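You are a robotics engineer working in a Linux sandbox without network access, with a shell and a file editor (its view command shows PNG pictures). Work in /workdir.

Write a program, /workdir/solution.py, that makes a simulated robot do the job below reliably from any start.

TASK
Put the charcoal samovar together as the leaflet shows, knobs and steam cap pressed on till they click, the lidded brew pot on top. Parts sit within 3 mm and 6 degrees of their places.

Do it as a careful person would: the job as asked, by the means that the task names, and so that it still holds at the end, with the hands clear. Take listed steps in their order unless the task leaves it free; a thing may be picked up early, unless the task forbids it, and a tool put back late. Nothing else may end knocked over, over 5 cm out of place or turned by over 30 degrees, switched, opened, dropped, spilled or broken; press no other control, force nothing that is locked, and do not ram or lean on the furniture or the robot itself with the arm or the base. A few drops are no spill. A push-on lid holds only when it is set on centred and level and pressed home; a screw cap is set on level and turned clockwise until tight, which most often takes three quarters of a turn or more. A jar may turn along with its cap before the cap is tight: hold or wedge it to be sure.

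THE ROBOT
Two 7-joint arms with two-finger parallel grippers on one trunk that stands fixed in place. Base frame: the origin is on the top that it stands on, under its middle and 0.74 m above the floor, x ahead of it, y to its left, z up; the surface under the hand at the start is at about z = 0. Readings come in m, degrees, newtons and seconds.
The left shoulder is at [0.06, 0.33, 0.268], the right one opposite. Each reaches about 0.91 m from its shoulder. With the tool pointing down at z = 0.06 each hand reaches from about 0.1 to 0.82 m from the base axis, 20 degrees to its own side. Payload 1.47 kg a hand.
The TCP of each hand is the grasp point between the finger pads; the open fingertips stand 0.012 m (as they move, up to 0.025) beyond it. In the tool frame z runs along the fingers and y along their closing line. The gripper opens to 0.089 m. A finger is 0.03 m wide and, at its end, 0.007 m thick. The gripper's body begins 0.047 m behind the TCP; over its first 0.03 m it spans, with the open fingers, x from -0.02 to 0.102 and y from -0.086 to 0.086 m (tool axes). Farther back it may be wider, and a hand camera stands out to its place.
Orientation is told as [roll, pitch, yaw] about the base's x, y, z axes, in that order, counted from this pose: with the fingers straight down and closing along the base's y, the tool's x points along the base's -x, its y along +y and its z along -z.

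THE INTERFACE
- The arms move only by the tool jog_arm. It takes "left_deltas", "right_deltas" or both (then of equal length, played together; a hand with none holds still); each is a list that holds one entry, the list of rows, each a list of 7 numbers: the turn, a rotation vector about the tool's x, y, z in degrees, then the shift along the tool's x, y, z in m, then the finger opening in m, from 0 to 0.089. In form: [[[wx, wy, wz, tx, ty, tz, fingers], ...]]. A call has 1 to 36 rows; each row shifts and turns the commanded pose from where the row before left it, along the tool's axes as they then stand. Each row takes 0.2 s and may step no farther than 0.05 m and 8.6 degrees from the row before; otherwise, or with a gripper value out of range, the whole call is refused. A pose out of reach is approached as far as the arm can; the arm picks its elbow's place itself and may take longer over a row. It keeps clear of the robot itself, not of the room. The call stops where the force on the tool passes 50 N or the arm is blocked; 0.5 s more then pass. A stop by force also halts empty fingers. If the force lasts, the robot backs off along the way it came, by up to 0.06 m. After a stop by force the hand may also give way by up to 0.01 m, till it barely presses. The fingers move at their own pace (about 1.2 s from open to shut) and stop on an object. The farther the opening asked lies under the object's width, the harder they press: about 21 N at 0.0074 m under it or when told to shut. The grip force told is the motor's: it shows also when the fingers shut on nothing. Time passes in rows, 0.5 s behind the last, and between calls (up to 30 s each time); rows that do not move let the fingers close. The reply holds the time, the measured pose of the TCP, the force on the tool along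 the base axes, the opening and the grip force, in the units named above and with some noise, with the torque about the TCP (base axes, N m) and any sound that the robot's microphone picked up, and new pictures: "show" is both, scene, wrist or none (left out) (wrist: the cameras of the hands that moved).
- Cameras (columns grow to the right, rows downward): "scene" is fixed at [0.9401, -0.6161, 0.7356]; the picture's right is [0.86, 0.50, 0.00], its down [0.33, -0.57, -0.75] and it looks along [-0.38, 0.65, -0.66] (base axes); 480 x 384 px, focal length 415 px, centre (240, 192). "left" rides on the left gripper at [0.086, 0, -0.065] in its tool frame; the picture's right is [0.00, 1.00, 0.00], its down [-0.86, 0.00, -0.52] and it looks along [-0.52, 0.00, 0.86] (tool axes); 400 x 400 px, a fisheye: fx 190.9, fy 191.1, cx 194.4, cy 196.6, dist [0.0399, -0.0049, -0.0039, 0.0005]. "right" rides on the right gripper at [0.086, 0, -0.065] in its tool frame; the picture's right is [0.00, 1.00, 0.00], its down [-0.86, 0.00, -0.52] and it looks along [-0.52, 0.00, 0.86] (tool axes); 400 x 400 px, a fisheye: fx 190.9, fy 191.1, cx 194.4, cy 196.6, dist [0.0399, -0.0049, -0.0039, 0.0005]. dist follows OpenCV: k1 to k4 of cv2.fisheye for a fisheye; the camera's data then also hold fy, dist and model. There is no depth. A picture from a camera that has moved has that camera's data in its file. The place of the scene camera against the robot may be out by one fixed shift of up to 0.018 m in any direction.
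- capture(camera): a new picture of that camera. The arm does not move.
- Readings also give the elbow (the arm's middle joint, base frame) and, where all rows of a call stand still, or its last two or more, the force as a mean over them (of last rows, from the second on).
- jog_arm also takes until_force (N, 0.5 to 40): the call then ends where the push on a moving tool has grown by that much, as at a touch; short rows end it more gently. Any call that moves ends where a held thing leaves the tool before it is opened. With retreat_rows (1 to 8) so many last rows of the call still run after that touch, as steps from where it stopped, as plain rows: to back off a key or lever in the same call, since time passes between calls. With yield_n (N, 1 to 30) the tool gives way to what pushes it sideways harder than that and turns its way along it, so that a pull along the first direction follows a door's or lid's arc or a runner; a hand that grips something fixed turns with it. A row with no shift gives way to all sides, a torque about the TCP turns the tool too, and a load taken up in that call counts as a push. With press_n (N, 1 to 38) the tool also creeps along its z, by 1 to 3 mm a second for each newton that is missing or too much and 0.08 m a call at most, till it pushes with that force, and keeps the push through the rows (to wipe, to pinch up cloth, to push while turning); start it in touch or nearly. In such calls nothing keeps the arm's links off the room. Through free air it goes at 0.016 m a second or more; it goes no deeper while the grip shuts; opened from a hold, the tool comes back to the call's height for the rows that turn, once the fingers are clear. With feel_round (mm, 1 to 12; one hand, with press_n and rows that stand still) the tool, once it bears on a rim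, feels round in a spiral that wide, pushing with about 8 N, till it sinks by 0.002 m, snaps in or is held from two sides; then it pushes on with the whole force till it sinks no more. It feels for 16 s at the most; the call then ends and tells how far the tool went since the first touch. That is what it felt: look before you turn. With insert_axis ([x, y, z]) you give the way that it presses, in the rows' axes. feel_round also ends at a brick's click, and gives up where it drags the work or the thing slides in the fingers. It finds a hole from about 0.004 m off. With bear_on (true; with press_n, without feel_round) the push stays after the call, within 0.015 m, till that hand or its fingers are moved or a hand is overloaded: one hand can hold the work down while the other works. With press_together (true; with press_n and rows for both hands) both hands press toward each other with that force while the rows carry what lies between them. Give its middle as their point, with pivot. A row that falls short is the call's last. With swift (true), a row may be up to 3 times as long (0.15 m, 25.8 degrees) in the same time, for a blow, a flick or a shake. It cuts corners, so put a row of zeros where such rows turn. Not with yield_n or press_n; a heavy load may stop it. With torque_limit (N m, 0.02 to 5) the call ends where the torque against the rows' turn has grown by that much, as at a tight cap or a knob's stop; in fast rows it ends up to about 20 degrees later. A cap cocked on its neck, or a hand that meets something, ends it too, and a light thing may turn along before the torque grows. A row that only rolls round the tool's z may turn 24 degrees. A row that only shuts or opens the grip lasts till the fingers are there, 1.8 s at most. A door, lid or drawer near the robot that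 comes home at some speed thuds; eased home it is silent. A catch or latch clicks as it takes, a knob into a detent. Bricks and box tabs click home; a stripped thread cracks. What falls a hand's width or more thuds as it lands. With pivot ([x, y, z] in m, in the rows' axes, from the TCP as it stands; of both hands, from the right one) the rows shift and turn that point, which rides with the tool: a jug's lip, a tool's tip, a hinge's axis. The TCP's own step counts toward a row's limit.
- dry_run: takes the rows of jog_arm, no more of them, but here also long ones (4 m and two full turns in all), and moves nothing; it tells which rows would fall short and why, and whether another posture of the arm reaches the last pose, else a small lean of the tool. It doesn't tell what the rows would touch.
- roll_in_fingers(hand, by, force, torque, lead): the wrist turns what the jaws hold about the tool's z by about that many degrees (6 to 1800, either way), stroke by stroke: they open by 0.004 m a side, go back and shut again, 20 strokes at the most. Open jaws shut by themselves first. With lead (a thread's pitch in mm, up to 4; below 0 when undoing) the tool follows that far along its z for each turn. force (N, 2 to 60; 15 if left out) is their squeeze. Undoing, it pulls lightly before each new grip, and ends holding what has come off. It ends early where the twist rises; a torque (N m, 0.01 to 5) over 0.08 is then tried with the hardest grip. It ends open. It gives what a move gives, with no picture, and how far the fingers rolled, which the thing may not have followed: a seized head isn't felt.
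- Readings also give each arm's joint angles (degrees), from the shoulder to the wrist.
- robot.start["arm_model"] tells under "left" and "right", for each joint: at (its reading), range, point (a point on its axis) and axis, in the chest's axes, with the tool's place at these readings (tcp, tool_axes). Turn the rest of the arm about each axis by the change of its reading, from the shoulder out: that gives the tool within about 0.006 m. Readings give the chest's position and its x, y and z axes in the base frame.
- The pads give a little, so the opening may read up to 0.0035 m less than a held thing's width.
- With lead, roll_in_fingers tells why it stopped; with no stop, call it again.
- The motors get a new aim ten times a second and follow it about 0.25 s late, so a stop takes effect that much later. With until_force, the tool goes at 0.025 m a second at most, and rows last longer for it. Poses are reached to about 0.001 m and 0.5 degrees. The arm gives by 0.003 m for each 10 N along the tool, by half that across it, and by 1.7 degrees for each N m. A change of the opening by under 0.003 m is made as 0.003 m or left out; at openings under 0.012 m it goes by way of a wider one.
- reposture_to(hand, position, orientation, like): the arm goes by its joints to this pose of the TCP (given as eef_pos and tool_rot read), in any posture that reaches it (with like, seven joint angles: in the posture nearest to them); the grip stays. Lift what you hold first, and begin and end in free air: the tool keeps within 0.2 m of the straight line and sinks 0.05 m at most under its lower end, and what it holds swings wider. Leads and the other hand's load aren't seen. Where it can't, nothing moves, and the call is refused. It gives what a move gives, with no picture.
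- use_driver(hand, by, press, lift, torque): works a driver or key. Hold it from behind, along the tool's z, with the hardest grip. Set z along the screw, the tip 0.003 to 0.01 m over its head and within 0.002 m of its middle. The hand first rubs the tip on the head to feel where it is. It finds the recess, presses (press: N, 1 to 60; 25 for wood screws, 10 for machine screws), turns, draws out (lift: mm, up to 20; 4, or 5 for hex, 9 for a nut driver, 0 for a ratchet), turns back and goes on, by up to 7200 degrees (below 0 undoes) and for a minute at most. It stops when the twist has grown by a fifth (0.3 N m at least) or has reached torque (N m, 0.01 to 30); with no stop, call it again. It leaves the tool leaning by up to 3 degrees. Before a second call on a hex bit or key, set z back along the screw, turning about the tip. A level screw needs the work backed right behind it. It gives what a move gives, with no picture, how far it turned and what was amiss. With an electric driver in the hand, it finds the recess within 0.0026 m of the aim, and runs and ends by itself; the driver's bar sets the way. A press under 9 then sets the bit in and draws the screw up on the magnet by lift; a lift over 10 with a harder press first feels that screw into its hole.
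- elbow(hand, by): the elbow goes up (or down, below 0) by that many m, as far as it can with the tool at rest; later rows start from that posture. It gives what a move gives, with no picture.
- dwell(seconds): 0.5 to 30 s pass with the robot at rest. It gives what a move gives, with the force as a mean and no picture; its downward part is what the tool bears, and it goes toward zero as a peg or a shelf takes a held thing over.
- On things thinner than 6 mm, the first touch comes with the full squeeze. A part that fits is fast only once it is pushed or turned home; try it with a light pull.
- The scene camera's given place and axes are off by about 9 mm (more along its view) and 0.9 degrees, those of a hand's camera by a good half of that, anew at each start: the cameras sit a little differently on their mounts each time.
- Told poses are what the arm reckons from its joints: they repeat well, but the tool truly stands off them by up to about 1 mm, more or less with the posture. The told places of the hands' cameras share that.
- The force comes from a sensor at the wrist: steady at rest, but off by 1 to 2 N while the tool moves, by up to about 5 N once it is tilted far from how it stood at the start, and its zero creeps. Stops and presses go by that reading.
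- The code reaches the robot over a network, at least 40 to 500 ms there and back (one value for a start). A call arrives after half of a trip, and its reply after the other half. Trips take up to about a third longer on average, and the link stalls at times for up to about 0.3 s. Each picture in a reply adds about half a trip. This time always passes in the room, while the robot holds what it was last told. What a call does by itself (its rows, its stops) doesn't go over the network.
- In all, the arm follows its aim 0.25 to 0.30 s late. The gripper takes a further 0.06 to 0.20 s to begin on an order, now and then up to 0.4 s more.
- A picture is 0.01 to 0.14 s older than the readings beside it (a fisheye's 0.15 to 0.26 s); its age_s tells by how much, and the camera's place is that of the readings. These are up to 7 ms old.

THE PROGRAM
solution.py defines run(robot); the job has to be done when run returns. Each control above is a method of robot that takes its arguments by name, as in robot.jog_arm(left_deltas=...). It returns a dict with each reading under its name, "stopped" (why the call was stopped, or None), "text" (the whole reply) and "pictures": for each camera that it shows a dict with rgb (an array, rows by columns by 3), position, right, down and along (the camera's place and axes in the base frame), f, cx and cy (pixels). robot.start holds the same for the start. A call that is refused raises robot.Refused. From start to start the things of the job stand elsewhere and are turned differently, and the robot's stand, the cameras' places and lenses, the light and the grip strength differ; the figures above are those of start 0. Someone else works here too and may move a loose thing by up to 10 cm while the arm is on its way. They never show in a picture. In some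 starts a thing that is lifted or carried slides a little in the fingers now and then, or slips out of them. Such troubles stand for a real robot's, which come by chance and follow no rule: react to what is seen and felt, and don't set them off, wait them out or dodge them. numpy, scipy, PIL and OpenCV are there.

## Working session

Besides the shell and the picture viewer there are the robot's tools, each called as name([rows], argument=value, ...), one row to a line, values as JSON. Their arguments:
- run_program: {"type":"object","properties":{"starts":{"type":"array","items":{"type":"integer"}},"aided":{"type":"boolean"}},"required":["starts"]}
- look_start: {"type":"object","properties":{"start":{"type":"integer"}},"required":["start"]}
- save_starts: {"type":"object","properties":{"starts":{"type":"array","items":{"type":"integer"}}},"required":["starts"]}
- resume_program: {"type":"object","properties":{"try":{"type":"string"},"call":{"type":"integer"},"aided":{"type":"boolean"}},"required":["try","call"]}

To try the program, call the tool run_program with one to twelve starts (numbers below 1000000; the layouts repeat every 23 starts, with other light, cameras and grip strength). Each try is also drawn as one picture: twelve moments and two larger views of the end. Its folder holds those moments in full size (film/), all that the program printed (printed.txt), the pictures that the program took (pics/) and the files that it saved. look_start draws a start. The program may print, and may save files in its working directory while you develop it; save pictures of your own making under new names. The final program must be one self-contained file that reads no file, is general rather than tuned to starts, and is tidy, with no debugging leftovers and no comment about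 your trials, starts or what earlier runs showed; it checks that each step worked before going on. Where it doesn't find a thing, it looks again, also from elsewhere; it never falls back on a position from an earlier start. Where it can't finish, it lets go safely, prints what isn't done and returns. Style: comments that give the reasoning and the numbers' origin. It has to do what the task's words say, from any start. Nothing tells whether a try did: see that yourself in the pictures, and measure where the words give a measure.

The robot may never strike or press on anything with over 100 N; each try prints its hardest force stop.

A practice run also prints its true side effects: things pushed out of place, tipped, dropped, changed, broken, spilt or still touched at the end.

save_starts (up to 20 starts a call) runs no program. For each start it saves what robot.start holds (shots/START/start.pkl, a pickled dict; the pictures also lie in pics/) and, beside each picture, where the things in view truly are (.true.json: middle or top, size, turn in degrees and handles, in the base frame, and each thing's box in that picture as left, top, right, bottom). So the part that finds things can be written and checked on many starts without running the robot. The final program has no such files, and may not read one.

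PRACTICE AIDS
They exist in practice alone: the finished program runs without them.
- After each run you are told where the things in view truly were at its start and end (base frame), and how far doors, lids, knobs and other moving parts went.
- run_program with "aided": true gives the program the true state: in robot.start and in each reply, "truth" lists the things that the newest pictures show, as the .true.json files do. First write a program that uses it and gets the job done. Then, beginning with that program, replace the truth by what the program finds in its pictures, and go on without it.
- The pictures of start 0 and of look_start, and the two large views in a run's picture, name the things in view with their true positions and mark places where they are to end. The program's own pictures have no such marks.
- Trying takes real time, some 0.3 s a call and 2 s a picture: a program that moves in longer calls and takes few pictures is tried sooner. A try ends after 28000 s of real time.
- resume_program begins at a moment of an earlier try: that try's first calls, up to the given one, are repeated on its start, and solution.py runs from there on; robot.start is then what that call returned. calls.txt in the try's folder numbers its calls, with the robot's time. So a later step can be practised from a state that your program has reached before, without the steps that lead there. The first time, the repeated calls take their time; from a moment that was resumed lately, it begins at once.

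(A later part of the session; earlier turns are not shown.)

```bash
cd /workdir && ls && wc -l src/*.py && cat build.sh && cat py && cat src/10_geometry.py src/20_hand.py
```

```text
__pycache__
build.sh
dev.py
dv.py
ex.py
mb.py
pics
py
runs
shots
sol.py
solution.py
src
start0
tmp
vis.py
  251 src/10_geometry.py
   65 src/20_hand.py
  133 src/30_things.py
  316 src/40_sight.py
  196 src/45_find.py
  143 src/50_arm.py
  124 src/55_scene.py
  235 src/60_plan.py
   42 src/70_job.py
 1505 total
#!/bin/bash
cd /workdir; python3 - <<'P'
import glob
open('sol.py','w').write('\n\n'.join(open(f).read().rstrip('\n')+'\n' for f in sorted(glob.glob('src/*.py'))))
P
#!/bin/bash
cd /workdir; OMP_NUM_THREADS=1 OPENBLAS_NUM_THREADS=1 PYTHONPATH=/workdir:/workdir/tmp:$PYTHONPATH exec python3 "$@"
from collections import namedtuple
from copy import copy
from functools import cache, cached_property
from itertools import pairwise, product

import cv2
import numpy as np
from scipy import ndimage
from scipy.spatial import KDTree
from scipy.spatial.transform import Rotation

MM = 0.001
X, Y, Z = np.eye(3)


# ---------------------------------------------------------------- geometry

def unit(v):
    return v / np.maximum(np.linalg.norm(v, axis=-1, keepdims=True), 1e-12)


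def turn(vector):
    """Rotation matrix of a rotation vector in degrees."""
    return cv2.Rodrigues(np.radians(np.asarray(vector, float)))[0]


def turn_of(matrix):
    """Rotation vector, in degrees, of a rotation matrix."""
    return Rotation.from_matrix(matrix).as_rotvec(degrees=True)


def angle(a, b):
    return np.degrees(np.arccos(np.clip(unit(a) @ unit(b), -1, 1)))


def heading(degrees):
    return turn(Z * degrees) @ X


def bearing(v):
    return np.degrees(np.arctan2(v[1], v[0]))


def swing(a, b):
    """The shortest rotation that takes direction a to direction b."""
    axis = np.cross(a, b)
    if np.linalg.norm(axis) < 1e-9:
        axis = np.cross(a, X if abs(a[0]) < 0.9 else Y)
    return turn(unit(axis) * angle(a, b))


class Pose:
    """A rigid placement: rotation R, then shift p."""

    def __init__(self, p=(0, 0, 0), R=np.eye(3)):
        self.p, self.R = np.array(p, float), np.array(R, float)

    def __matmul__(self, other):
        return Pose(self(other.p), self.R @ other.R)

    def __call__(self, points):
        return np.asarray(points, float) @ self.R.T + self.p

    @property
    def inv(self):
        return Pose(-self.p @ self.R, self.R.T)

    @property
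    def axis(self):
        return self.R[:, 2]

    def shifted(self, by):
        return Pose(self.p + by, self.R)

    def nudged(self, step, about=(0, 0, 0)):
        """Shifted by step[:3] and turned by step[3:], in the outer frame's axes, about a point of its own."""
        R = turn(step[3:]) @ self.R
        return Pose(self(about) + step[:3] - R @ about, R)


# ---------------------------------------------------------------- solid models

WOOD, BRASS, BLACK, BROWN, COPPER, WHITE, BLUE, TIN, FLOOR = range(9)


class Lathe:
    """A solid of revolution. The profile is (radius, height) in mm, counterclockwise round the material;
    a third entry changes the material from that corner on."""

    def __init__(self, material, profile, at=(0, 0, 0), axis=Z):
        self.frame = Pose(np.array(at) * MM, swing(Z, unit(np.array(axis, float))))
        self.corners = np.array([c[:2] for c in profile]) * MM
        self.materials = []
        for corner in profile[:-1]:
            material = corner[2] if len(corner) > 2 else material
            self.materials.append(material)

    def moved(self, pose):
        lathe = copy(self)
        lathe.frame = pose @ self.frame
        return lathe


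class Prism:
    """A convex quadrangle (x, z in mm) drawn out from y0 to y1, then turned by R."""

    def __init__(self, material, polygon, y0, y1, R=np.eye(3)):
        self.material = material
        self.ends = [np.array([(x, y, z) for x, z in polygon]) * MM @ R.T for y in (y0, y1)]
        along = unit(self.ends[1][0] - self.ends[0][0])
        sides = unit(np.cross(along, np.roll(self.ends[0], -1, 0) - self.ends[0]))
        sides *= np.sign(((self.ends[0] - self.ends[0].mean(0)) * sides).sum(1))[:, None]
        self.normals = np.vstack([sides, -along, along])
        self.offsets = (self.normals * np.vstack([self.ends[0], self.ends[0][0], self.ends[1][0]])).sum(1)
        near, far = self.ends
        self.faces = [(near[k - 1], near[k], far[k], far[k - 1]) for k in (1, 2, 3, 0)] + self.ends


def rod(material, radius, start, end):
    axis = np.subtract(end, start)
    length = np.linalg.norm(axis)
    return Lathe(material, [(0, 0), (radius, 0), (radius, length), (0, length)], start, axis)


def block(material, low, high):
    return Prism(material, [(low[0], low[2]), (high[0], low[2]), (high[0], high[2]), (low[0], high[2])],
                 low[1], high[1])


def spread(length, spacing, least=1):
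    """Evenly spaced fractions of a line, none at its ends."""
    n = max(least, int(length / spacing + 0.37))
    return (np.arange(n) + 0.5) / n


class Shape:
    """A union of lathes and prisms that can tell its edges from a viewpoint and be hit by rays."""

    def __init__(self, pieces, spacing=1.5):
        self.pieces, self.spacing = pieces, spacing * MM
        self.prisms = [p for p in pieces if isinstance(p, Prism)]
        cones, rims = [], []
        for lathe in pieces:
            if isinstance(lathe, Lathe):
                self._add_lathe(lathe, cones, rims)
        for prism in self.prisms:
            self._add_prism(prism, rims)
        self.origins = np.array([c[0].p for c in cones]).reshape(-1, 3)
        self.frames = np.array([c[0].R for c in cones]).reshape(-1, 3, 3)
        self.starts, self.ends, self.slopes = (np.array([c[k] for c in cones]).reshape(-1, 2) for k in (1, 2, 3))
        self.materials = np.array([c[4] for c in cones] + [p.material for p in self.prisms])
        self.rims = [np.concatenate(column) for column in zip(*rims)]
        runs = [spread(np.linalg.norm(c[2] - c[1]), self.spacing) for c in cones]
        self.limb_cone = np.repeat(np.arange(len(cones)), [len(r) for r in runs]).astype(int)
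        self.limb_run = np.concatenate(runs + [[]])

    def _add_lathe(self, lathe, cones, rims):
        steps = unit(np.diff(lathe.corners, axis=0))
        slopes = np.column_stack([steps[:, 1], -steps[:, 0]])
        for k, material in enumerate(lathe.materials):
            cones.append((lathe.frame, lathe.corners[k], lathe.corners[k + 1], slopes[k], material))
            r, z = lathe.corners[k]
            if r > 0:
                phi = 2 * np.pi * spread(2 * np.pi * r, self.spacing, 12)
                out = np.column_stack([np.cos(phi), np.sin(phi), 0 * phi]) @ lathe.frame.R.T
                axis = lathe.frame.axis
                sharp = slopes[k] @ slopes[k - 1] < 0.8 or material != lathe.materials[k - 1]
                rims.append((lathe.frame.p + r * out + z * axis, np.cross(axis, out),
                             *(s[0] * out + s[1] * axis for s in (slopes[k - 1], slopes[k])),
                             np.full(len(phi), sharp)))

    def _add_prism(self, prism, rims):
        n = len(prism.ends[0])
        for k in range(n):
            lines = [(prism.ends[0][k], prism.ends[1][k], (k - 1) % n)]
            lines += [(prism.ends[e][k], prism.ends[e][(k + 1) % n], n + e) for e in (0, 1)]
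            for a, b, other in lines:
                run = spread(np.linalg.norm(b - a), self.spacing)[:, None]
                ones = np.ones_like(run)
                rims.append((a + run * (b - a), ones * unit(b - a), ones * prism.normals[k],
                             ones * prism.normals[other], np.full(len(run), True)))

    def edges(self, eye):
        """Points, tangents and validity of all creases and contours, hidden ones included."""
        points, tangents, first, second, sharp = self.rims
        front = [((eye - points) * normal).sum(1) > 0 for normal in (first, second)]
        found = [(points, tangents, (front[0] != front[1]) | (sharp & front[0]))]
        # On a cone the contour lies at the two azimuths where the normal is square to the line of sight.
        local = np.einsum('sij,si->sj', self.frames, eye - self.origins)
        cosine = (((self.slopes * self.starts).sum(1) - self.slopes[:, 1] * local[:, 2])
                  / (self.slopes[:, 0] * np.hypot(local[:, 0], local[:, 1]) + 1e-12))
        c = self.limb_cone
        step = (self.ends - self.starts)[c]
        place = self.starts[c] + self.limb_run[:, None] * step
        for side in (-1, 1):
            phi = np.arctan2(local[:, 1], local[:, 0]) + side * np.arccos(np.clip(cosine, -1, 1))
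            out = (self.frames[:, :, 0] * np.cos(phi)[:, None] + self.frames[:, :, 1] * np.sin(phi)[:, None])[c]
            axis = self.frames[c, :, 2]
            found.append((self.origins[c] + place[:, :1] * out + place[:, 1:] * axis,
                          unit(step[:, :1] * out + step[:, 1:] * axis), np.abs(cosine[c]) < 1))
        return [np.concatenate(column) for column in zip(*found)]

    def cast(self, eye, rays):
        """Distance to the first hit of each ray from the eye (inf for a miss), and the material there."""
        hits = []
        if len(self.origins):
            axes, off = self.frames[:, :, 2], eye - self.origins
            z0, dz = (off * axes).sum(1), rays @ axes.T
            a, b, c = 1 - dz * dz, rays @ off.T - z0 * dz, (off * off).sum(1) - z0 * z0
            nr, nz = self.slopes.T
            rest = (self.slopes * self.starts).sum(1) - nz * z0
            qa, qb = nr * nr * a - (nz * dz) ** 2, nr * nr * b + rest * nz * dz
            root = np.sqrt(np.maximum(qb * qb - qa * (nr * nr * c - rest * rest), 0))
            t = (-qb + np.array([-1, 1])[:, None, None] * root) / np.where(np.abs(qa) < 1e-14, 1e-14, qa)
            dr = np.sqrt(np.maximum((a * t + 2 * b) * t + c, 0)) - self.starts[:, 0]
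            dh = z0 + t * dz - self.starts[:, 1]
            run = nr * dh - nz * dr
            good = (t > 0) & (np.abs(nr * dr + nz * dh) < 1e-6) & (run >= 0)
            good &= run <= np.linalg.norm(self.ends - self.starts, axis=1)
            hits.append(np.where(good, t, np.inf).min(0))
        for prism in self.prisms:
            speed = rays @ prism.normals.T + 1e-15
            t = (prism.offsets - prism.normals @ eye) / speed
            enter, leave = np.where(speed < 0, t, 0).max(1), np.where(speed > 0, t, np.inf).min(1)
            hits.append(np.where((enter < leave) & (enter > 0), enter, np.inf)[:, None])
        hits = np.hstack(hits)
        distance = hits.min(1)
        return distance, np.where(np.isfinite(distance), self.materials[hits.argmin(1)], -1)

    def skin(self, spacing):
        """Points about that far apart on all faces, with their normals, areas and materials."""
        patches = []
        for origin, frame, start, end, slope, material in zip(self.origins, self.frames, self.starts, self.ends,
                                                              self.slopes, self.materials):
            length = np.linalg.norm(end - start)
            runs = spread(length, spacing)
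            for k, (r, z) in enumerate(start + runs[:, None] * (end - start)):
                phi = 2 * np.pi * (spread(2 * np.pi * r, spacing, 4) + 0.382 * (k + len(patches)))
                out = np.column_stack([np.cos(phi), np.sin(phi), 0 * phi]) @ frame.T
                patches.append((origin + r * out + z * frame[:, 2], slope[0] * out + slope[1] * frame[:, 2],
                                2 * np.pi * r * length / len(runs), material))
        for prism in self.prisms:
            for (a, b, c, d), normal in zip(prism.faces, prism.normals):
                u = spread(np.linalg.norm(b - a), spacing)[:, None, None]
                v = spread(np.linalg.norm(d - a), spacing)[None, :, None]
                points = ((1 - v) * (a + u * (b - a)) + v * (d + u * (c - d))).reshape(-1, 3)
                patches.append((points, np.tile(normal, (len(points), 1)),
                                np.linalg.norm(np.cross(c - a, d - b)) / 2, prism.material))
        counts = np.array([len(patch[0]) for patch in patches])
        points, normals, areas, materials = zip(*patches)
        return np.vstack(points), np.vstack(normals), np.repeat(areas / counts, counts), np.repeat(materials, counts)
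# ---------------------------------------------------------------- the hand

WIDE = 0.089
LENS = Pose([0.086, 0, -0.065], turn(Y * -31.2) @ turn(Z * 90))  # the hand camera in the tool frame, as told


def tip_of(width):
    """How far the fingertips stand beyond the TCP; measured by touching the table at these openings."""
    return np.interp(width / MM, [0, 20, 30, 50, 70, 89], [24.2, 25, 24.8, 22.9, 18.8, 12.3]) * MM


def bar(start, end, half_thickness, half_depth, across):
    """A box (centre, axes, half sizes) that runs from start to end and is half_depth deep along across."""
    start, end = np.array(start, float), np.array(end, float)
    along = unit(end - start)
    return ((start + end) / 2, np.column_stack([along, across, np.cross(along, across)]),
            (np.linalg.norm(end - start) / 2, half_depth, half_thickness))


class Hand:
    """The gripper, its camera and the wrist as boxes in the tool frame.
    The sizes (mm) were read off pictures that one hand took of the other. A load adds the box round it."""

    def __init__(self, width, load=None):
        gap, tip, swung = width / MM / 2, tip_of(width) / MM, (width / MM - 20) / 69
        knuckle = (55 + 24 * swung, -43 - 25 * swung)
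        boxes = [bar((0, s * (gap + 3.7), tip), (0, s * (gap + 3.7), tip - 42), 3.7, 15.3, X) for s in (-1, 1)]
        for s in (-1, 1):
            root = (0, s * (gap + 10), tip - 44)
            boxes += [bar((0, s * (gap + 10), tip - 8), (0, s * (gap + 10), tip - 48), 5, 9, X),
                      bar(root, (0, s * (knuckle[0] + 4), knuckle[1] - 2), 9, 8, X),
                      bar((0, s * knuckle[0], knuckle[1] + 6), (0, s * 45, -88), 9, 7, X),
                      bar(root, (0, s * 19, -70), 8, 14, X)]
        boxes += [bar((2, 0, -46), (2, 0, -90), 52, 27, X), bar((0, 0, -90), (0, 0, -155), 49, 36, X),
                  bar((-45, 0, -79), (-45, 0, -121), 17, 14, X), bar((85, 0, -67), (101, 0, -95), 16, 16, Y),
                  bar((34, 0, -123), (88, 0, -87), 7, 8, Y), bar((0, 8, -155), (0, 8, -180), 47, 39, X),
                  bar((0, 0, -180), (0, 0, -290), 42, 42, X)]
        if load:
            low, high = load.kind.low, load.kind.high
            boxes.append((load.pose((low + high) / 2) / MM, load.pose.R, (high - low) / 2 / MM))
        self.centres, self.axes, self.halves = (np.array(column, float) for column in zip(*boxes))
        self.centres *= MM
        self.halves *= MM
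        self.stacked = self.axes.transpose(1, 0, 2).reshape(3, -1)
        self.offsets = np.einsum('bi,bij->bj', self.centres, self.axes)
        arms = np.array(list(product((-1, 1), repeat=3))) * self.halves[:, None]
        self.corners = (self.centres[:, None] + np.einsum('bij,bkj->bki', self.axes, arms)).reshape(-1, 3)
        self.low, self.high = self.corners.min(0), self.corners.max(0)

    def distance(self, points):
        """From each point to the nearest box."""
        local = self.stacked.T @ points.T - self.offsets.reshape(-1, 1)
        outside = np.maximum(np.abs(local) - self.halves.reshape(-1, 1), 0) ** 2
        return np.sqrt((outside[::3] + outside[1::3] + outside[2::3]).min(0))

    def cast(self, eye, rays, grow=0.0007):
        """Distance along each ray to the hand; the camera's own housing is left out for an eye at the lens."""
        start = (eye @ self.stacked).reshape(-1, 3) - self.offsets
        slow = 1 / ((rays @ self.stacked).reshape(-1, *self.halves.shape) + 1e-15)
        middle, half = -start * slow, (self.halves + grow) * np.abs(slow)
        enter, leave = (middle - half).max(2), (middle + half).min(2)
        return np.where((enter < leave) & (enter > 0.025), enter, np.inf).min(1)


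hand_at = cache(Hand)
```

```bash
cd /workdir && cat src/30_things.py
```

```text
# ---------------------------------------------------------------- the things of the job
# All sizes are in mm and were fitted to the edges in close pictures. A part's origin is the middle of its
# underside, with z up as it is to sit and x and y as the samovar's.

def sphere_points(n):
    z = 2 * (np.arange(n) + 0.5) / n - 1
    phi = np.arange(n) * np.pi * (3 - np.sqrt(5))
    return np.column_stack([np.sqrt(1 - z * z) * np.cos(phi), np.sqrt(1 - z * z) * np.sin(phi), z])


SIGHTS = sphere_points(200)


class Kind:
    """What all things of one kind share. period: the turn about z after which it looks the same, 0 if round.
    reversible: it looks the same end over end. cloud: surface points to keep the hand off."""

    def __init__(self, name, pieces, spacing, period=0, reversible=False):
        self.name, self.period, self.reversible = name, period, reversible
        self.shape = Shape(pieces, spacing)
        self.cloud = np.vstack([self.shape.skin(2.5 * spacing * MM)[0], self.shape.rims[0][::2]])
        self.low, self.high = self.cloud.min(0), self.cloud.max(0)
        self.middle = Z * (self.low[2] + self.high[2]) / 2
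        self.radius = np.linalg.norm(self.cloud - self.middle, axis=1).max()

    @cached_property
    def dots(self):
        """A few hundred surface points, their materials, and the area each shows to each of the SIGHTS."""
        points, normals, areas, materials = self.shape.skin(np.sqrt(self.shape.skin(self.radius)[2].sum() / 300))
        shown = []
        for sight in SIGHTS:
            eye = self.middle + sight
            reach = np.linalg.norm(points - eye, axis=1)
            first = self.shape.cast(eye, (points - eye) / reach[:, None])[0]
            shown.append(np.maximum(normals @ sight, 0) * areas * (first > reach - 0.0003))
        shown = np.array(shown, np.float32)
        used = shown.max(0) > 0
        return points[used], materials[used], shown[:, used]


class Thing:
    """A thing of some kind where it is believed to be."""

    def __init__(self, kind, pose):
        self.kind, self.pose = kind, pose

    @property
    def middle(self):
        return self.pose(self.kind.middle)

    @property
    def cloud(self):
        return self.pose(self.kind.cloud)

    def cast(self, eye, rays):
        """Distance to the first hit of each ray (inf for a miss), and the material there."""
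        distance, material = np.full(len(rays), np.inf), np.full(len(rays), -1)
        off = self.middle - eye
        near = np.flatnonzero(off @ off - np.maximum(rays @ off, 0) ** 2 < (self.kind.radius + MM) ** 2)
        for batch in np.array_split(near, len(near) // 4000 + 1) if len(near) else ():
            distance[batch], material[batch] = self.kind.shape.cast(self.pose.inv(eye), rays[batch] @ self.pose.R)
        return distance, material


def samovar_body():
    return [Lathe(BRASS, [(0, 18), (32, 18), (22, 32), (22, 52), (39.3, 62.6), (57.9, 87.3), (58.5, 109.5),
                          (57.2, 127.3), (50.5, 143), (52, 147), (52, 150), (46.6, 150, TIN), (52, 120), (49, 90),
                          (42, 66.4), (19.5, 66.4), (19.5, 81), (18.9, 81), (16.4, 73), (16.4, 66.4), (0, 66.4)])]


def samovar_fittings():
    """The square foot, the tap at -y and the two forks with their notched seats."""
    pieces = [block(BRASS, (-47.4, -47.4, 13), (47.4, 47.4, 18.5)),
              Lathe(BRASS, [(0, 67), (9.75, 67), (9.75, 90), (6.5, 90), (5.7, 87.5, BLACK), (5.7, 70), (0, 70)],
                    (0, -88, 0)),
              rod(BRASS, 3.2, (0, -40, 73.5), (0, -81, 73.5)), rod(BRASS, 3.7, (0, -95, 80.4), (0, -109.7, 70.6)),
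              rod(BRASS, 3.7, (0, -109.7, 70.6), (0, -110.6, 57))]
    for R in (np.eye(3), turn(Z * 180)):
        for y in (-23.5, 23.5):
            pieces.append(rod(BRASS, 2.6, R @ (50, y, 120), R @ (95.2, y, 120)))
            pieces += [Prism(BRASS, [(88 + s * 3.5, 120), (88 + s * 7.9, 120), (88 + s * 7.9, 135), (88 + s * 3.5, 130)],
                             y - 2, y + 2, R) for s in (-1, 1)]
    return pieces


def tube(material, inner, outer, low, high, at=(0, 0, 0), axis=Z):
    return Lathe(material, [(inner, low), (outer, low), (outer, high), (inner, high), (inner, low)], at, axis)


BODY = Kind('samovar body', samovar_body(), 2)
SAMOVAR = Kind('samovar', samovar_body() + samovar_fittings(), 2, period=360)
GRIP = Kind('wooden grip', [
    Lathe(BRASS, [(0, -27.5), (3, -27.5), (3, -20, BROWN), (6, -20), (9, -15), (9, 15), (6, 20), (3, 20, BRASS),
                  (3, 27.5), (0, 27.5)])], 1.2, reversible=True)
KEY = Kind('tap key', [
    Lathe(BRASS, [(0, 0), (2.8, 0), (4.5, 2), (4.5, 17.5), (9, 17.5), (9, 20), (3.6, 22), (0, 22)]),
    *[tube(BRASS, 3.3, 6.9, -2.9, 2.9, (x, 0, 38.2 + z), Y) for x, z in ((9, 0), (-9, 0), (0, 8.2), (0, -8.2))]],
    1, period=180)
FLUE = Kind('flue', [
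    Lathe(COPPER, [(12.8, 0), (14.8, 0), (16, 2), (16, 118), (14.8, 120), (12.8, 120, BLACK), (12.8, 0)])],
    2, reversible=True)
PINS = Kind('pins and vent', [rod(BRASS, 1.5, (40, 0, 14.5), (40, 0, 21)), rod(BRASS, 1.5, (-40, 0, 14.5), (-40, 0, 21)),
                              rod(BRASS, 3.4, (0, 40, 14.5), (0, 40, 21.2))], 0.8)
LID = Kind('ring lid', [
    Lathe(BRASS, [(19, 0), (43, 0), (46, 7), (53, 7), (54, 8.5), (54, 10), (42.4, 14), (21.6, 17.6), (21.6, 32),
                  (16.5, 32), (16.5, 3.4), (19, 0)]), *PINS.shape.pieces], 1.5, period=360)
CAP = Kind('steam cap', [
    Lathe(BRASS, [(5, 0), (8.4, 0), (8.4, 14.5), (3, 17.7), (0, 17.7), (0, 10, BLACK), (5, 10), (5, 0)])], 0.8)
KNOB = Kind('lid knob', [
    Lathe(BLACK, [(3, 0), (8.1, 0), (8.6, 10), (9.8, 15), (9.8, 18.3), (4, 20.8), (0, 20.8), (0, 10), (3, 10), (3, 0)])],
    0.8)
CROWN = Kind('crown', [
    Lathe(BRASS, [(18.5, 0), (20.8, 0), (20.8, 8), (29, 23.3), (29, 34), (24.4, 34), (22.6, 30), (22.6, 24.5),
                  (17.8, 21), (17.2, 3), (18.5, 0)])], 1.5)
POT = Kind('brew pot', [
    Lathe(WHITE, [(0, 0), (21.2, 0), (22.5, 11.3), (26.6, 19.9), (28.9, 25.2, BLUE), (28.9, 33, WHITE), (28.6, 39.8),
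                  (21.1, 52), (15.6, 52, BLACK), (15.6, 46), (24, 30), (15, 8), (0, 8)]),
    rod(WHITE, 5, (-24, 0, 20.4), (-39.6, 0, 31)), rod(WHITE, 3.3, (-39.6, 0, 31), (-47.9, 0, 50.2)),
    *[rod(WHITE, 2.9, (a[0], 0, a[1]), (b[0], 0, b[1]))
      for a, b in pairwise([(23, 44.6), (42.8, 45.2), (46.6, 32.8), (42.7, 25.9), (26, 21)])]], 1.5, period=360)
POT_LID = Kind('pot lid', [
    Lathe(WHITE, [(0, 0), (13, 0), (15, 2), (15, 7), (20, 7), (20, 9), (12, 12), (5.5, 13.5, BLUE), (6.8, 16),
                  (6.8, 24.5), (4, 26), (0, 26)])], 1.2)

BOARD_HALF, BOARD_TOP, KEY_HOLDER = (120, 145), 10, (70, 90, 0)
BOARD = Kind('board', [block(WOOD, (-BOARD_HALF[0], -BOARD_HALF[1], 0), (*BOARD_HALF, BOARD_TOP))], 3, period=180)
BOARD.cloud = BOARD.shape.rims[0]  # its top counts as ground
FIXTURES = Kind('holders and rails', [
    tube(WOOD, 16.3, 21.3, 10, 22, (-70, 90, 0)), tube(WOOD, 4.8, 10, 10, 29, KEY_HOLDER),
    *[block(WOOD, (x - 2.6, -110, 10), (x + 2.6, -80.5, 15)) for x in (-62.5, -37.5, 37.5, 62.5)]], 2)
LEAFLET = Kind('leaflet', [
    block(WHITE, (-210, -96.5, 0), (210, 96.5, 1)),
    Prism(WHITE, [(-96.5, 0), (-93, 0), (34, 263), (31, 265)], -210, 210, turn(Z * 90))], 5, period=360)
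```

```bash
cd /workdir && cat src/40_sight.py
```

```text
# ---------------------------------------------------------------- pictures

# Where things may lie: the part of the table top between the robot's feet and the far edge, x and y in m.
FIELD = np.array([(0.25, -0.58), (0.78, 0.52)])

# Colour clusters, measured on sample pictures under many lights. A colour is log R, log R/G and log G/B, less the
# same for the table's wood in that picture, which takes out the exposure and the colour cast.
# Each row: material, share, mean, and the lower triangle of the Cholesky factor of the scatter.
CLUSTERS = [
    (WOOD, 0.89, (0.03, -0.01, -0.01), (0.103, -0.025, 0.029, -0.010, 0.041, 0.041)),
    (WOOD, 0.11, (-0.34, 0.05, 0.03), (0.173, -0.014, 0.038, -0.019, 0.042, 0.043)),
    (FLOOR, 1.00, (-0.10, 0.17, 0.25), (0.099, -0.026, 0.030, -0.021, 0.028, 0.043)),
    (BRASS, 0.37, (-0.03, 0.06, 0.34), (0.220, -0.099, 0.057, -0.132, 0.146, 0.156)),
    (BRASS, 0.35, (-0.35, 0.26, 0.78), (0.136, -0.024, 0.092, -0.076, 0.174, 0.157)),
    (BRASS, 0.18, (-0.54, 0.29, 0.78), (0.199, -0.031, 0.098, -0.030, 0.190, 0.207)),
    (BRASS, 0.09, (-0.87, 0.50, 1.03), (0.251, -0.065, 0.104, 0.281, -0.071, 0.184)),
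    (BLACK, 0.49, (-1.11, -0.10, -0.20), (0.600, -0.032, 0.047, -0.046, 0.021, 0.053)),
    (BLACK, 0.33, (-1.19, 0.09, 0.03), (0.637, -0.047, 0.082, 0.006, 0.139, 0.113)),
    (BLACK, 0.18, (-2.02, 0.48, 0.03), (0.498, 0.125, 0.245, 0.327, -0.185, 0.122)),
    (BROWN, 0.73, (-0.56, 0.30, 0.17), (0.248, -0.108, 0.085, -0.116, 0.076, 0.103)),
    (BROWN, 0.27, (-1.00, 0.42, 0.40), (0.241, -0.078, 0.107, -0.015, 0.125, 0.194)),
    (COPPER, 0.32, (-0.23, 0.36, 0.29), (0.217, -0.175, 0.138, -0.198, 0.144, 0.075)),
    (COPPER, 0.68, (-0.27, 0.67, 0.73), (0.108, -0.019, 0.051, -0.027, 0.083, 0.075)),
    (WHITE, 0.78, (0.16, -0.16, -0.29), (0.116, -0.021, 0.032, -0.023, 0.031, 0.033)),
    (WHITE, 0.22, (-0.29, -0.04, -0.15), (0.260, -0.035, 0.062, -0.041, 0.089, 0.051)),
    (BLUE, 1.00, (-0.78, -0.13, -0.45), (0.482, 0.031, 0.137, 0.150, 0.155, 0.077)),
    (TIN, 1.00, (-1.53, -0.08, -0.11), (0.491, -0.018, 0.069, -0.019, 0.059, 0.087))]


def tones(rgb):
    """The 8 keeps the grain of dark pixels from swamping their colour."""
    red, green, blue = np.moveaxis(np.log(rgb + np.float32(8)), -1, 0)
    return np.stack([red, red - green, green - blue], -1)


def likelihoods(colours):
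    """The density of each colour under each material; the small constant stands for glints and reflections."""
    density = np.full((FLOOR + 1, len(colours)), 0.003, np.float32)
    for material, share, mean, (a, b, c, d, e, f) in CLUSTERS:
        z = (colours - np.float32(mean)) @ np.linalg.inv([(a, 0, 0), (b, c, 0), (d, e, f)]).T.astype(np.float32)
        density[material] += share / (15.7 * a * c * f) * np.exp(-0.5 * np.minimum((z * z).sum(1), 60))
    return density


def sample(image, pixels):
    """Bilinear values of an image at pixel positions of any array shape."""
    flat = pixels.reshape(-1, 2).astype(np.float32)
    grid = np.resize(flat, (len(flat) // 1024 + 1, 1024, 2)) if len(flat) else np.zeros((1, 1, 2), np.float32)
    values = cv2.remap(image, grid, None, cv2.INTER_LINEAR, borderMode=cv2.BORDER_REPLICATE)
    return values.reshape(-1, *image.shape[2:])[:len(flat)].reshape(pixels.shape[:-1] + image.shape[2:])


def lattice(low, high, step):
    """The points of a plane grid, as an array of rows by columns by (first, second coordinate)."""
    return np.stack(np.meshgrid(*(np.arange(a, b, step) for a, b in zip(low, high))), -1)


def at_height(points, z):
    return np.concatenate([points[..., :2], np.full((*points.shape[:-1], 1), z)], -1)


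class Camera:
    """How a hand camera truly sits, against where it is told to be."""

    def __init__(self):
        self.mount = Pose()


class View:
    """One picture of a hand camera, with the pose and the opening of that hand."""

    def __init__(self, picture, camera, tool, width):
        self.camera, self.tool, self.hand = camera, tool, hand_at(round(width, 4))
        u, _, vt = np.linalg.svd(np.column_stack([picture[k] for k in ('right', 'down', 'along')]))
        self.told = Pose(picture['position'], u @ vt)
        self.rgb = picture['rgb']
        self.image = self.rgb.astype(np.float32)
        self.size = np.array(self.rgb.shape[1::-1])
        self.focal = np.array([picture['f'], picture['fy']], np.float32)
        self.centre = np.array([picture['cx'], picture['cy']], np.float32)
        self.dist = [float(k) for k in picture['dist']]

    @property
    def pose(self):
        return self.told @ self.camera.mount

    def stretch(self, theta):
        k, t = self.dist, theta * theta
        return 1 + t * (k[0] + t * (k[1] + t * (k[2] + t * k[3])))

    def pixels_of(self, local):
        """Where points given in the camera's own axes appear."""
        r = np.sqrt(local[..., 0] ** 2 + local[..., 1] ** 2) + 1e-9
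        theta = np.minimum(np.arctan2(r, local[..., 2]), 1.6)
        return local[..., :2] * (theta * self.stretch(theta) / r)[..., None] * self.focal + self.centre

    def project(self, points):
        return self.pixels_of(self.pose.inv(points))

    def rays(self, pixels):
        m = (pixels - self.centre) / self.focal
        theta = r = np.maximum(np.linalg.norm(m, axis=-1, keepdims=True), 1e-12)
        for _ in range(4):
            theta = r / self.stretch(theta)
        return np.concatenate([m * np.sin(theta) / r, np.cos(theta)], -1) @ self.pose.R.T

    def shows(self, pixels):
        """The lens lights a circle of some 210 px; its rim is dim and smeared."""
        inside = (pixels > 3).all(-1) & (pixels < self.size - 4).all(-1)
        return inside & (np.linalg.norm(pixels - self.centre, axis=-1) < 200)

    def hand_depth(self, rays):
        return self.hand.cast(self.tool.inv(self.pose.p), rays @ self.tool.R)

    def depth(self, rays, things):
        """How far each ray goes before the hand or one of the things stops it."""
        return np.min([self.hand_depth(rays)] + [thing.cast(self.pose.p, rays)[0] for thing in things], 0)

    @cached_property
    def wood(self):
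        """The colour of the table: the median over the pixels that look at it, of those that could be wood."""
        pixels = lattice((0, 0), self.size, 5).reshape(-1, 2)
        rays = self.rays(pixels)
        spots = self.pose.p[:2] + rays[:, :2] * self.pose.p[2] / np.maximum(-rays[:, 2:], 0.01)
        colours = tones(sample(self.image, pixels))
        # Under any light the wood has log G/B between 0.2 and 0.5; brass lies above, white and black below.
        good = self.shows(pixels) & (abs(colours[:, 2] - 0.36) < 0.24) & (colours[:, 0] > 4)
        table = good & (spots > (0.1, -0.6)).all(1) & (spots < (0.73, 0.5)).all(1)
        return np.median(colours[table if table.sum() > 50 else good if good.any() else slice(None)], 0)


# ---------------------------------------------------------------- finding things by their colours

class Evidence:
    """What the colours in a picture say about a further thing, given those that are known.
    With a centre and a radius, only the part of the picture round that ball is used."""

    def __init__(self, view, things, centre=None, radius=None):
        self.view, self.pose = view, view.pose
        low, high = np.zeros(2), view.size
        if centre is not None:
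            outline = view.project(centre + radius * SIGHTS)
            low, high = np.clip(outline.min(0), 0, high - 2), np.clip(outline.max(0), 2, high)
        self.step = 1 if np.prod(high - low) < 150 ** 2 else 1.6
        self.corner = np.floor(low).astype(np.float32)
        pixels = lattice(self.corner, np.maximum(high, self.corner + 2), self.step)
        self.rows, self.columns = pixels.shape[:2]
        pixels = pixels.reshape(-1, 2)
        self.rays = view.rays(pixels)
        self.density = likelihoods(tones(sample(view.image, pixels)) - view.wood)
        # Where nothing is known, it is mostly wood, beyond the table the floor, and now and then anything else.
        spots = self.pose.p[0] + self.rays[:, 0] * self.pose.p[2] / np.maximum(-self.rays[:, 2], 0.01)
        self.rival = (0.6 * self.density[WOOD] + np.where(spots > 0.72, 0.4, 0.01) * self.density[FLOOR]
                      + 0.01 * self.density.sum(0) + 0.004)
        self.depth = np.where(view.shows(pixels), view.hand_depth(self.rays), 0)
        self.depth[np.isfinite(self.depth)] = 0
        for thing in things:
            self.explain(thing)

    def explain(self, thing):
        """From now on the thing hides what is behind it, and its own colour is no news in front of it."""
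        distance, material = thing.cast(self.pose.p, self.rays)
        hit = np.flatnonzero(distance < self.depth)
        self.depth[hit] = distance[hit] + 0.002
        if thing.kind is LEAFLET:  # printed in all colours
            self.rival[hit] = self.density[:, hit].max(0)
        else:
            self.rival[hit] = np.maximum(self.density[material[hit], hit], 0.3 * self.rival[hit])
        self.__dict__.pop('odds', None)

    @cached_property
    def odds(self):
        """From -1, surely not that material, to 1."""
        return (self.density - self.rival) / (self.density + self.rival)

    def read(self, local, materials):
        """The odds at points given in the camera's axes, 0 where they can't be seen, and whether they can."""
        column, row = np.moveaxis((self.view.pixels_of(local) - self.corner) / self.step + 0.5, -1, 0)
        inside = (column >= 0) & (column < self.columns) & (row >= 0) & (row < self.rows)
        index = (row.astype(int) * self.columns + column.astype(int)) * inside
        seen = inside & (np.einsum('...i,...i', local, local) < self.depth[index] ** 2)
        return self.odds[materials, index] * seen, seen


def likeness(kind, middles, turns, evidence):
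    """For each guess of where the thing's middle is and how it is turned: the odds summed over the area that it
    would cover in the pictures, and that area. Both are solid angles."""
    points, materials, shown = kind.dots
    points = (points - kind.middle).astype(np.float32)
    score, area = np.zeros((2, len(middles)))
    for e in evidence:
        sight = np.einsum('nij,ni->nj', turns, e.pose.p - middles)
        weight = shown[(sight @ SIGHTS.T).argmax(1)]
        local = points @ (turns.transpose(0, 2, 1) @ e.pose.R).astype(np.float32)
        odds, seen = e.read(local + e.pose.inv(middles).astype(np.float32)[:, None], materials)
        near = 1 / (sight * sight).sum(1)
        score += (weight * odds).sum(1) * near
        area += (weight * seen).sum(1) * near
    return score, area


def climb(kind, middles, turns, evidence, leeway, ground=None, rounds=9, keep=4):
    """Improve all guesses side by side by a pattern search whose steps shrink from the leeway, dropping the worst
    as it goes. With a ground, each guess is let down onto it. Gives things, the best first."""

    def moved(steps):
        n, tries = steps.shape[:2]
        R = Rotation.from_rotvec(steps[..., 3:].reshape(-1, 3), degrees=True).as_matrix() @ np.repeat(turns, tries, 0)
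        p = (middles[:, None] + steps[..., :3]).reshape(-1, 3)
        if ground:
            points = (kind.dots[0] - kind.middle) @ R.transpose(0, 2, 1) + p[:, None]
            p[:, 2] += (ground(points) - points[..., 2]).max(1)
        return p.reshape(n, tries, 3), R.reshape(n, tries, 3, 3), likeness(kind, p, R, evidence)[0].reshape(n, tries)

    middles, turns, scores = (a[:, 0] for a in moved(np.zeros((len(middles), 1, 6))))
    axes = np.diag(leeway)[(leeway > 0) & ((np.arange(6) != 2) | (ground is None))]
    for k in range(rounds):
        order = np.argsort(-scores)[:max(keep, int(20 * 0.65 ** k))]
        middles, turns, scores = middles[order], turns[order], scores[order]
        steps = axes * 0.78 ** k
        probes = moved(np.tile(np.vstack([steps, -steps]), (len(order), 1, 1)))
        ahead, behind = np.split(probes[2], 2, 1)
        bend = np.maximum(2 * scores[:, None] - ahead - behind, 0.5 * abs(ahead - behind) + 1e-12)
        leap = moved(((0.5 * (ahead - behind) / bend) @ steps)[:, None] * np.array([0.5, 1])[:, None])
        options = [np.concatenate([a[:, None], b, c], 1) for a, b, c in zip((middles, turns, scores), probes, leap)]
        middles, turns, scores = (a[np.arange(len(order)), options[2].argmax(1)] for a in options)
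    return [Thing(kind, Pose(middles[i] - turns[i] @ kind.middle, turns[i])) for i in np.argsort(-scores)]


def match(thing, evidence):
    """The thing's summed odds, and their mean over what should be seen of it: near 1 if it is there."""
    score, area = likeness(thing.kind, thing.middle[None], thing.pose.R[None], evidence)
    return score[0], score[0] / (area[0] + 1e-4)


# ---------------------------------------------------------------- fitting things by their edges

def outline(thing, view, others):
    """The thing's edges that show in the view: points, pixels, directions along and across, and weights."""
    shape, pose, eye = thing.kind.shape, thing.pose, view.pose.p
    points, tangents, valid = shape.edges(pose.inv(eye))
    points, tangents = pose(points[valid]), tangents[valid] @ pose.R.T
    pixels = view.project(points)
    run = (view.project(points + 0.1 * shape.spacing * tangents) - pixels) * 10
    length, distance = np.linalg.norm(run, axis=1), np.linalg.norm(points - eye, axis=1)
    keep = view.shows(pixels) & (length > 0.2)
    keep[keep] = thing.cast(eye, unit(points[keep] - eye))[0] > distance[keep] - 0.0003
    points, pixels, along, length, distance = points[keep], pixels[keep], unit(run[keep]), length[keep], distance[keep]
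    across = along[:, ::-1] * (1, -1)
    sides = [view.rays(pixels + s * across) for s in (-1.5, 1.5)]
    keep = np.minimum(*(view.depth(rays, others) for rays in sides)) > distance - 0.001
    # An edge between two materials is sure to show; one within a material only by the shading.
    border = np.not_equal(*(thing.cast(eye, rays)[1] for rays in sides))
    weights = np.minimum(length, 1.5) / 1.5 * np.where(border, 1, 0.25)
    return points[keep], pixels[keep], along[keep], across[keep], weights[keep]


def find_edges(view, pixels, along, across, reach):
    """The offset (px) of the nearby colour step across each model edge, and how clear it is, from 0 to 1."""
    offsets = np.arange(-reach - 1.25, reach + 1.3, 0.5)
    line = pixels[:, None] + offsets[:, None] * across[:, None]
    profile = sum(sample(view.image, line + k * along[:, None]) for k in (-1, 0, 1)) / 3
    step = np.linalg.norm(profile[:, 3:] - profile[:, :-3], axis=2)
    offsets = offsets[2:-3] + 0.25
    before, here, after = step[:, :-2], step[:, 1:-1], step[:, 2:]
    peaks = here * (here >= before) * (here > after)
    best = np.arange(len(step)), (peaks * np.exp(-0.85 * (offsets / reach) ** 2)).argmax(1)
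    fine = 0.25 * (before - after)[best] / np.minimum((before - 2 * here + after)[best], -1e-6)
    # Grain gives steps of up to some 10 grey levels; 35 is a plain edge.
    return offsets[best[1]] + np.clip(fine, -0.25, 0.25), np.minimum(peaks[best] / 35, 1) * (peaks[best] > 10)


def support(thing, views, others):
    """The share of the thing's edges that lie on edges in the pictures, and how much edge (px) was in view."""
    found = total = 0.0
    for view in views:
        _, pixels, along, across, weights = outline(thing, view, others)
        offsets, clarity = find_edges(view, pixels, along, across, 2)
        found += (weights * clarity * np.exp(-0.5 * (offsets / 0.7) ** 2)).sum()
        total += weights.sum()
    return found / (total + 1), 1.5 * total


def fit(thing, views, others, leeway, reaches=(4, 3, 2, 1.5), axes=np.eye(3), calibrate=False):
    """The thing moved so that its edges lie on those in the pictures. leeway tells how far it may well be off,
    along (m) and about (degrees) the axes. With calibrate, the mounts of the cameras are corrected as well."""
    thing = Thing(thing.kind, thing.pose)
    cameras = list(dict.fromkeys(view.camera for view in views)) if calibrate else []
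    # The mounts are said to be off by about 5 mm and half a degree.
    prior = np.maximum(np.concatenate([leeway] + [[0.006] * 3 + [0.8] * 3] * len(cameras)), 1e-7)
    gone = np.zeros(len(prior))
    for reach in reaches:
        slopes, errors, weights = [], [], []
        for view in views:
            points, pixels, along, across, weight = outline(thing, view, others)
            offsets, clarity = find_edges(view, pixels, along, across, reach)
            pull = np.column_stack([((view.project(points + 1e-5 * d) - pixels) * across).sum(1) for d in np.eye(3)]) * 1e5
            slope = [pull @ axes, np.radians(np.cross(points - thing.middle, pull)) @ axes]
            for camera in cameras:
                own = -view.told.R * (camera is view.camera)
                slope += [pull @ own, np.radians(np.cross(points - view.pose.p, pull)) @ own]
            slopes.append(np.hstack(slope) * prior)
            errors.append(offsets)
            weights.append(weight * clarity ** 2)
        slope, error, weight = np.vstack(slopes), np.concatenate(errors), np.concatenate(weights)
        scale, step = max(0.5, reach / 3), np.zeros(len(prior))
        for _ in range(6):
            # Geman-McClure weights drop the wrong edges; neighbours err together, so four count as one.
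            w = weight / (1 + ((error - slope @ step) / scale) ** 2) ** 2 / (4 * scale ** 2)
            step = np.linalg.solve((slope.T * w) @ slope + np.eye(len(prior)), (slope.T * w) @ error - gone)
        gone += step
        step = (step * prior).reshape(-1, 6)
        thing.pose = thing.pose.nudged((step[0].reshape(2, 3) @ axes.T).ravel(), thing.kind.middle)
        for camera, change in zip(cameras, step[1:]):
            camera.mount = camera.mount.nudged(change)
    return thing
```

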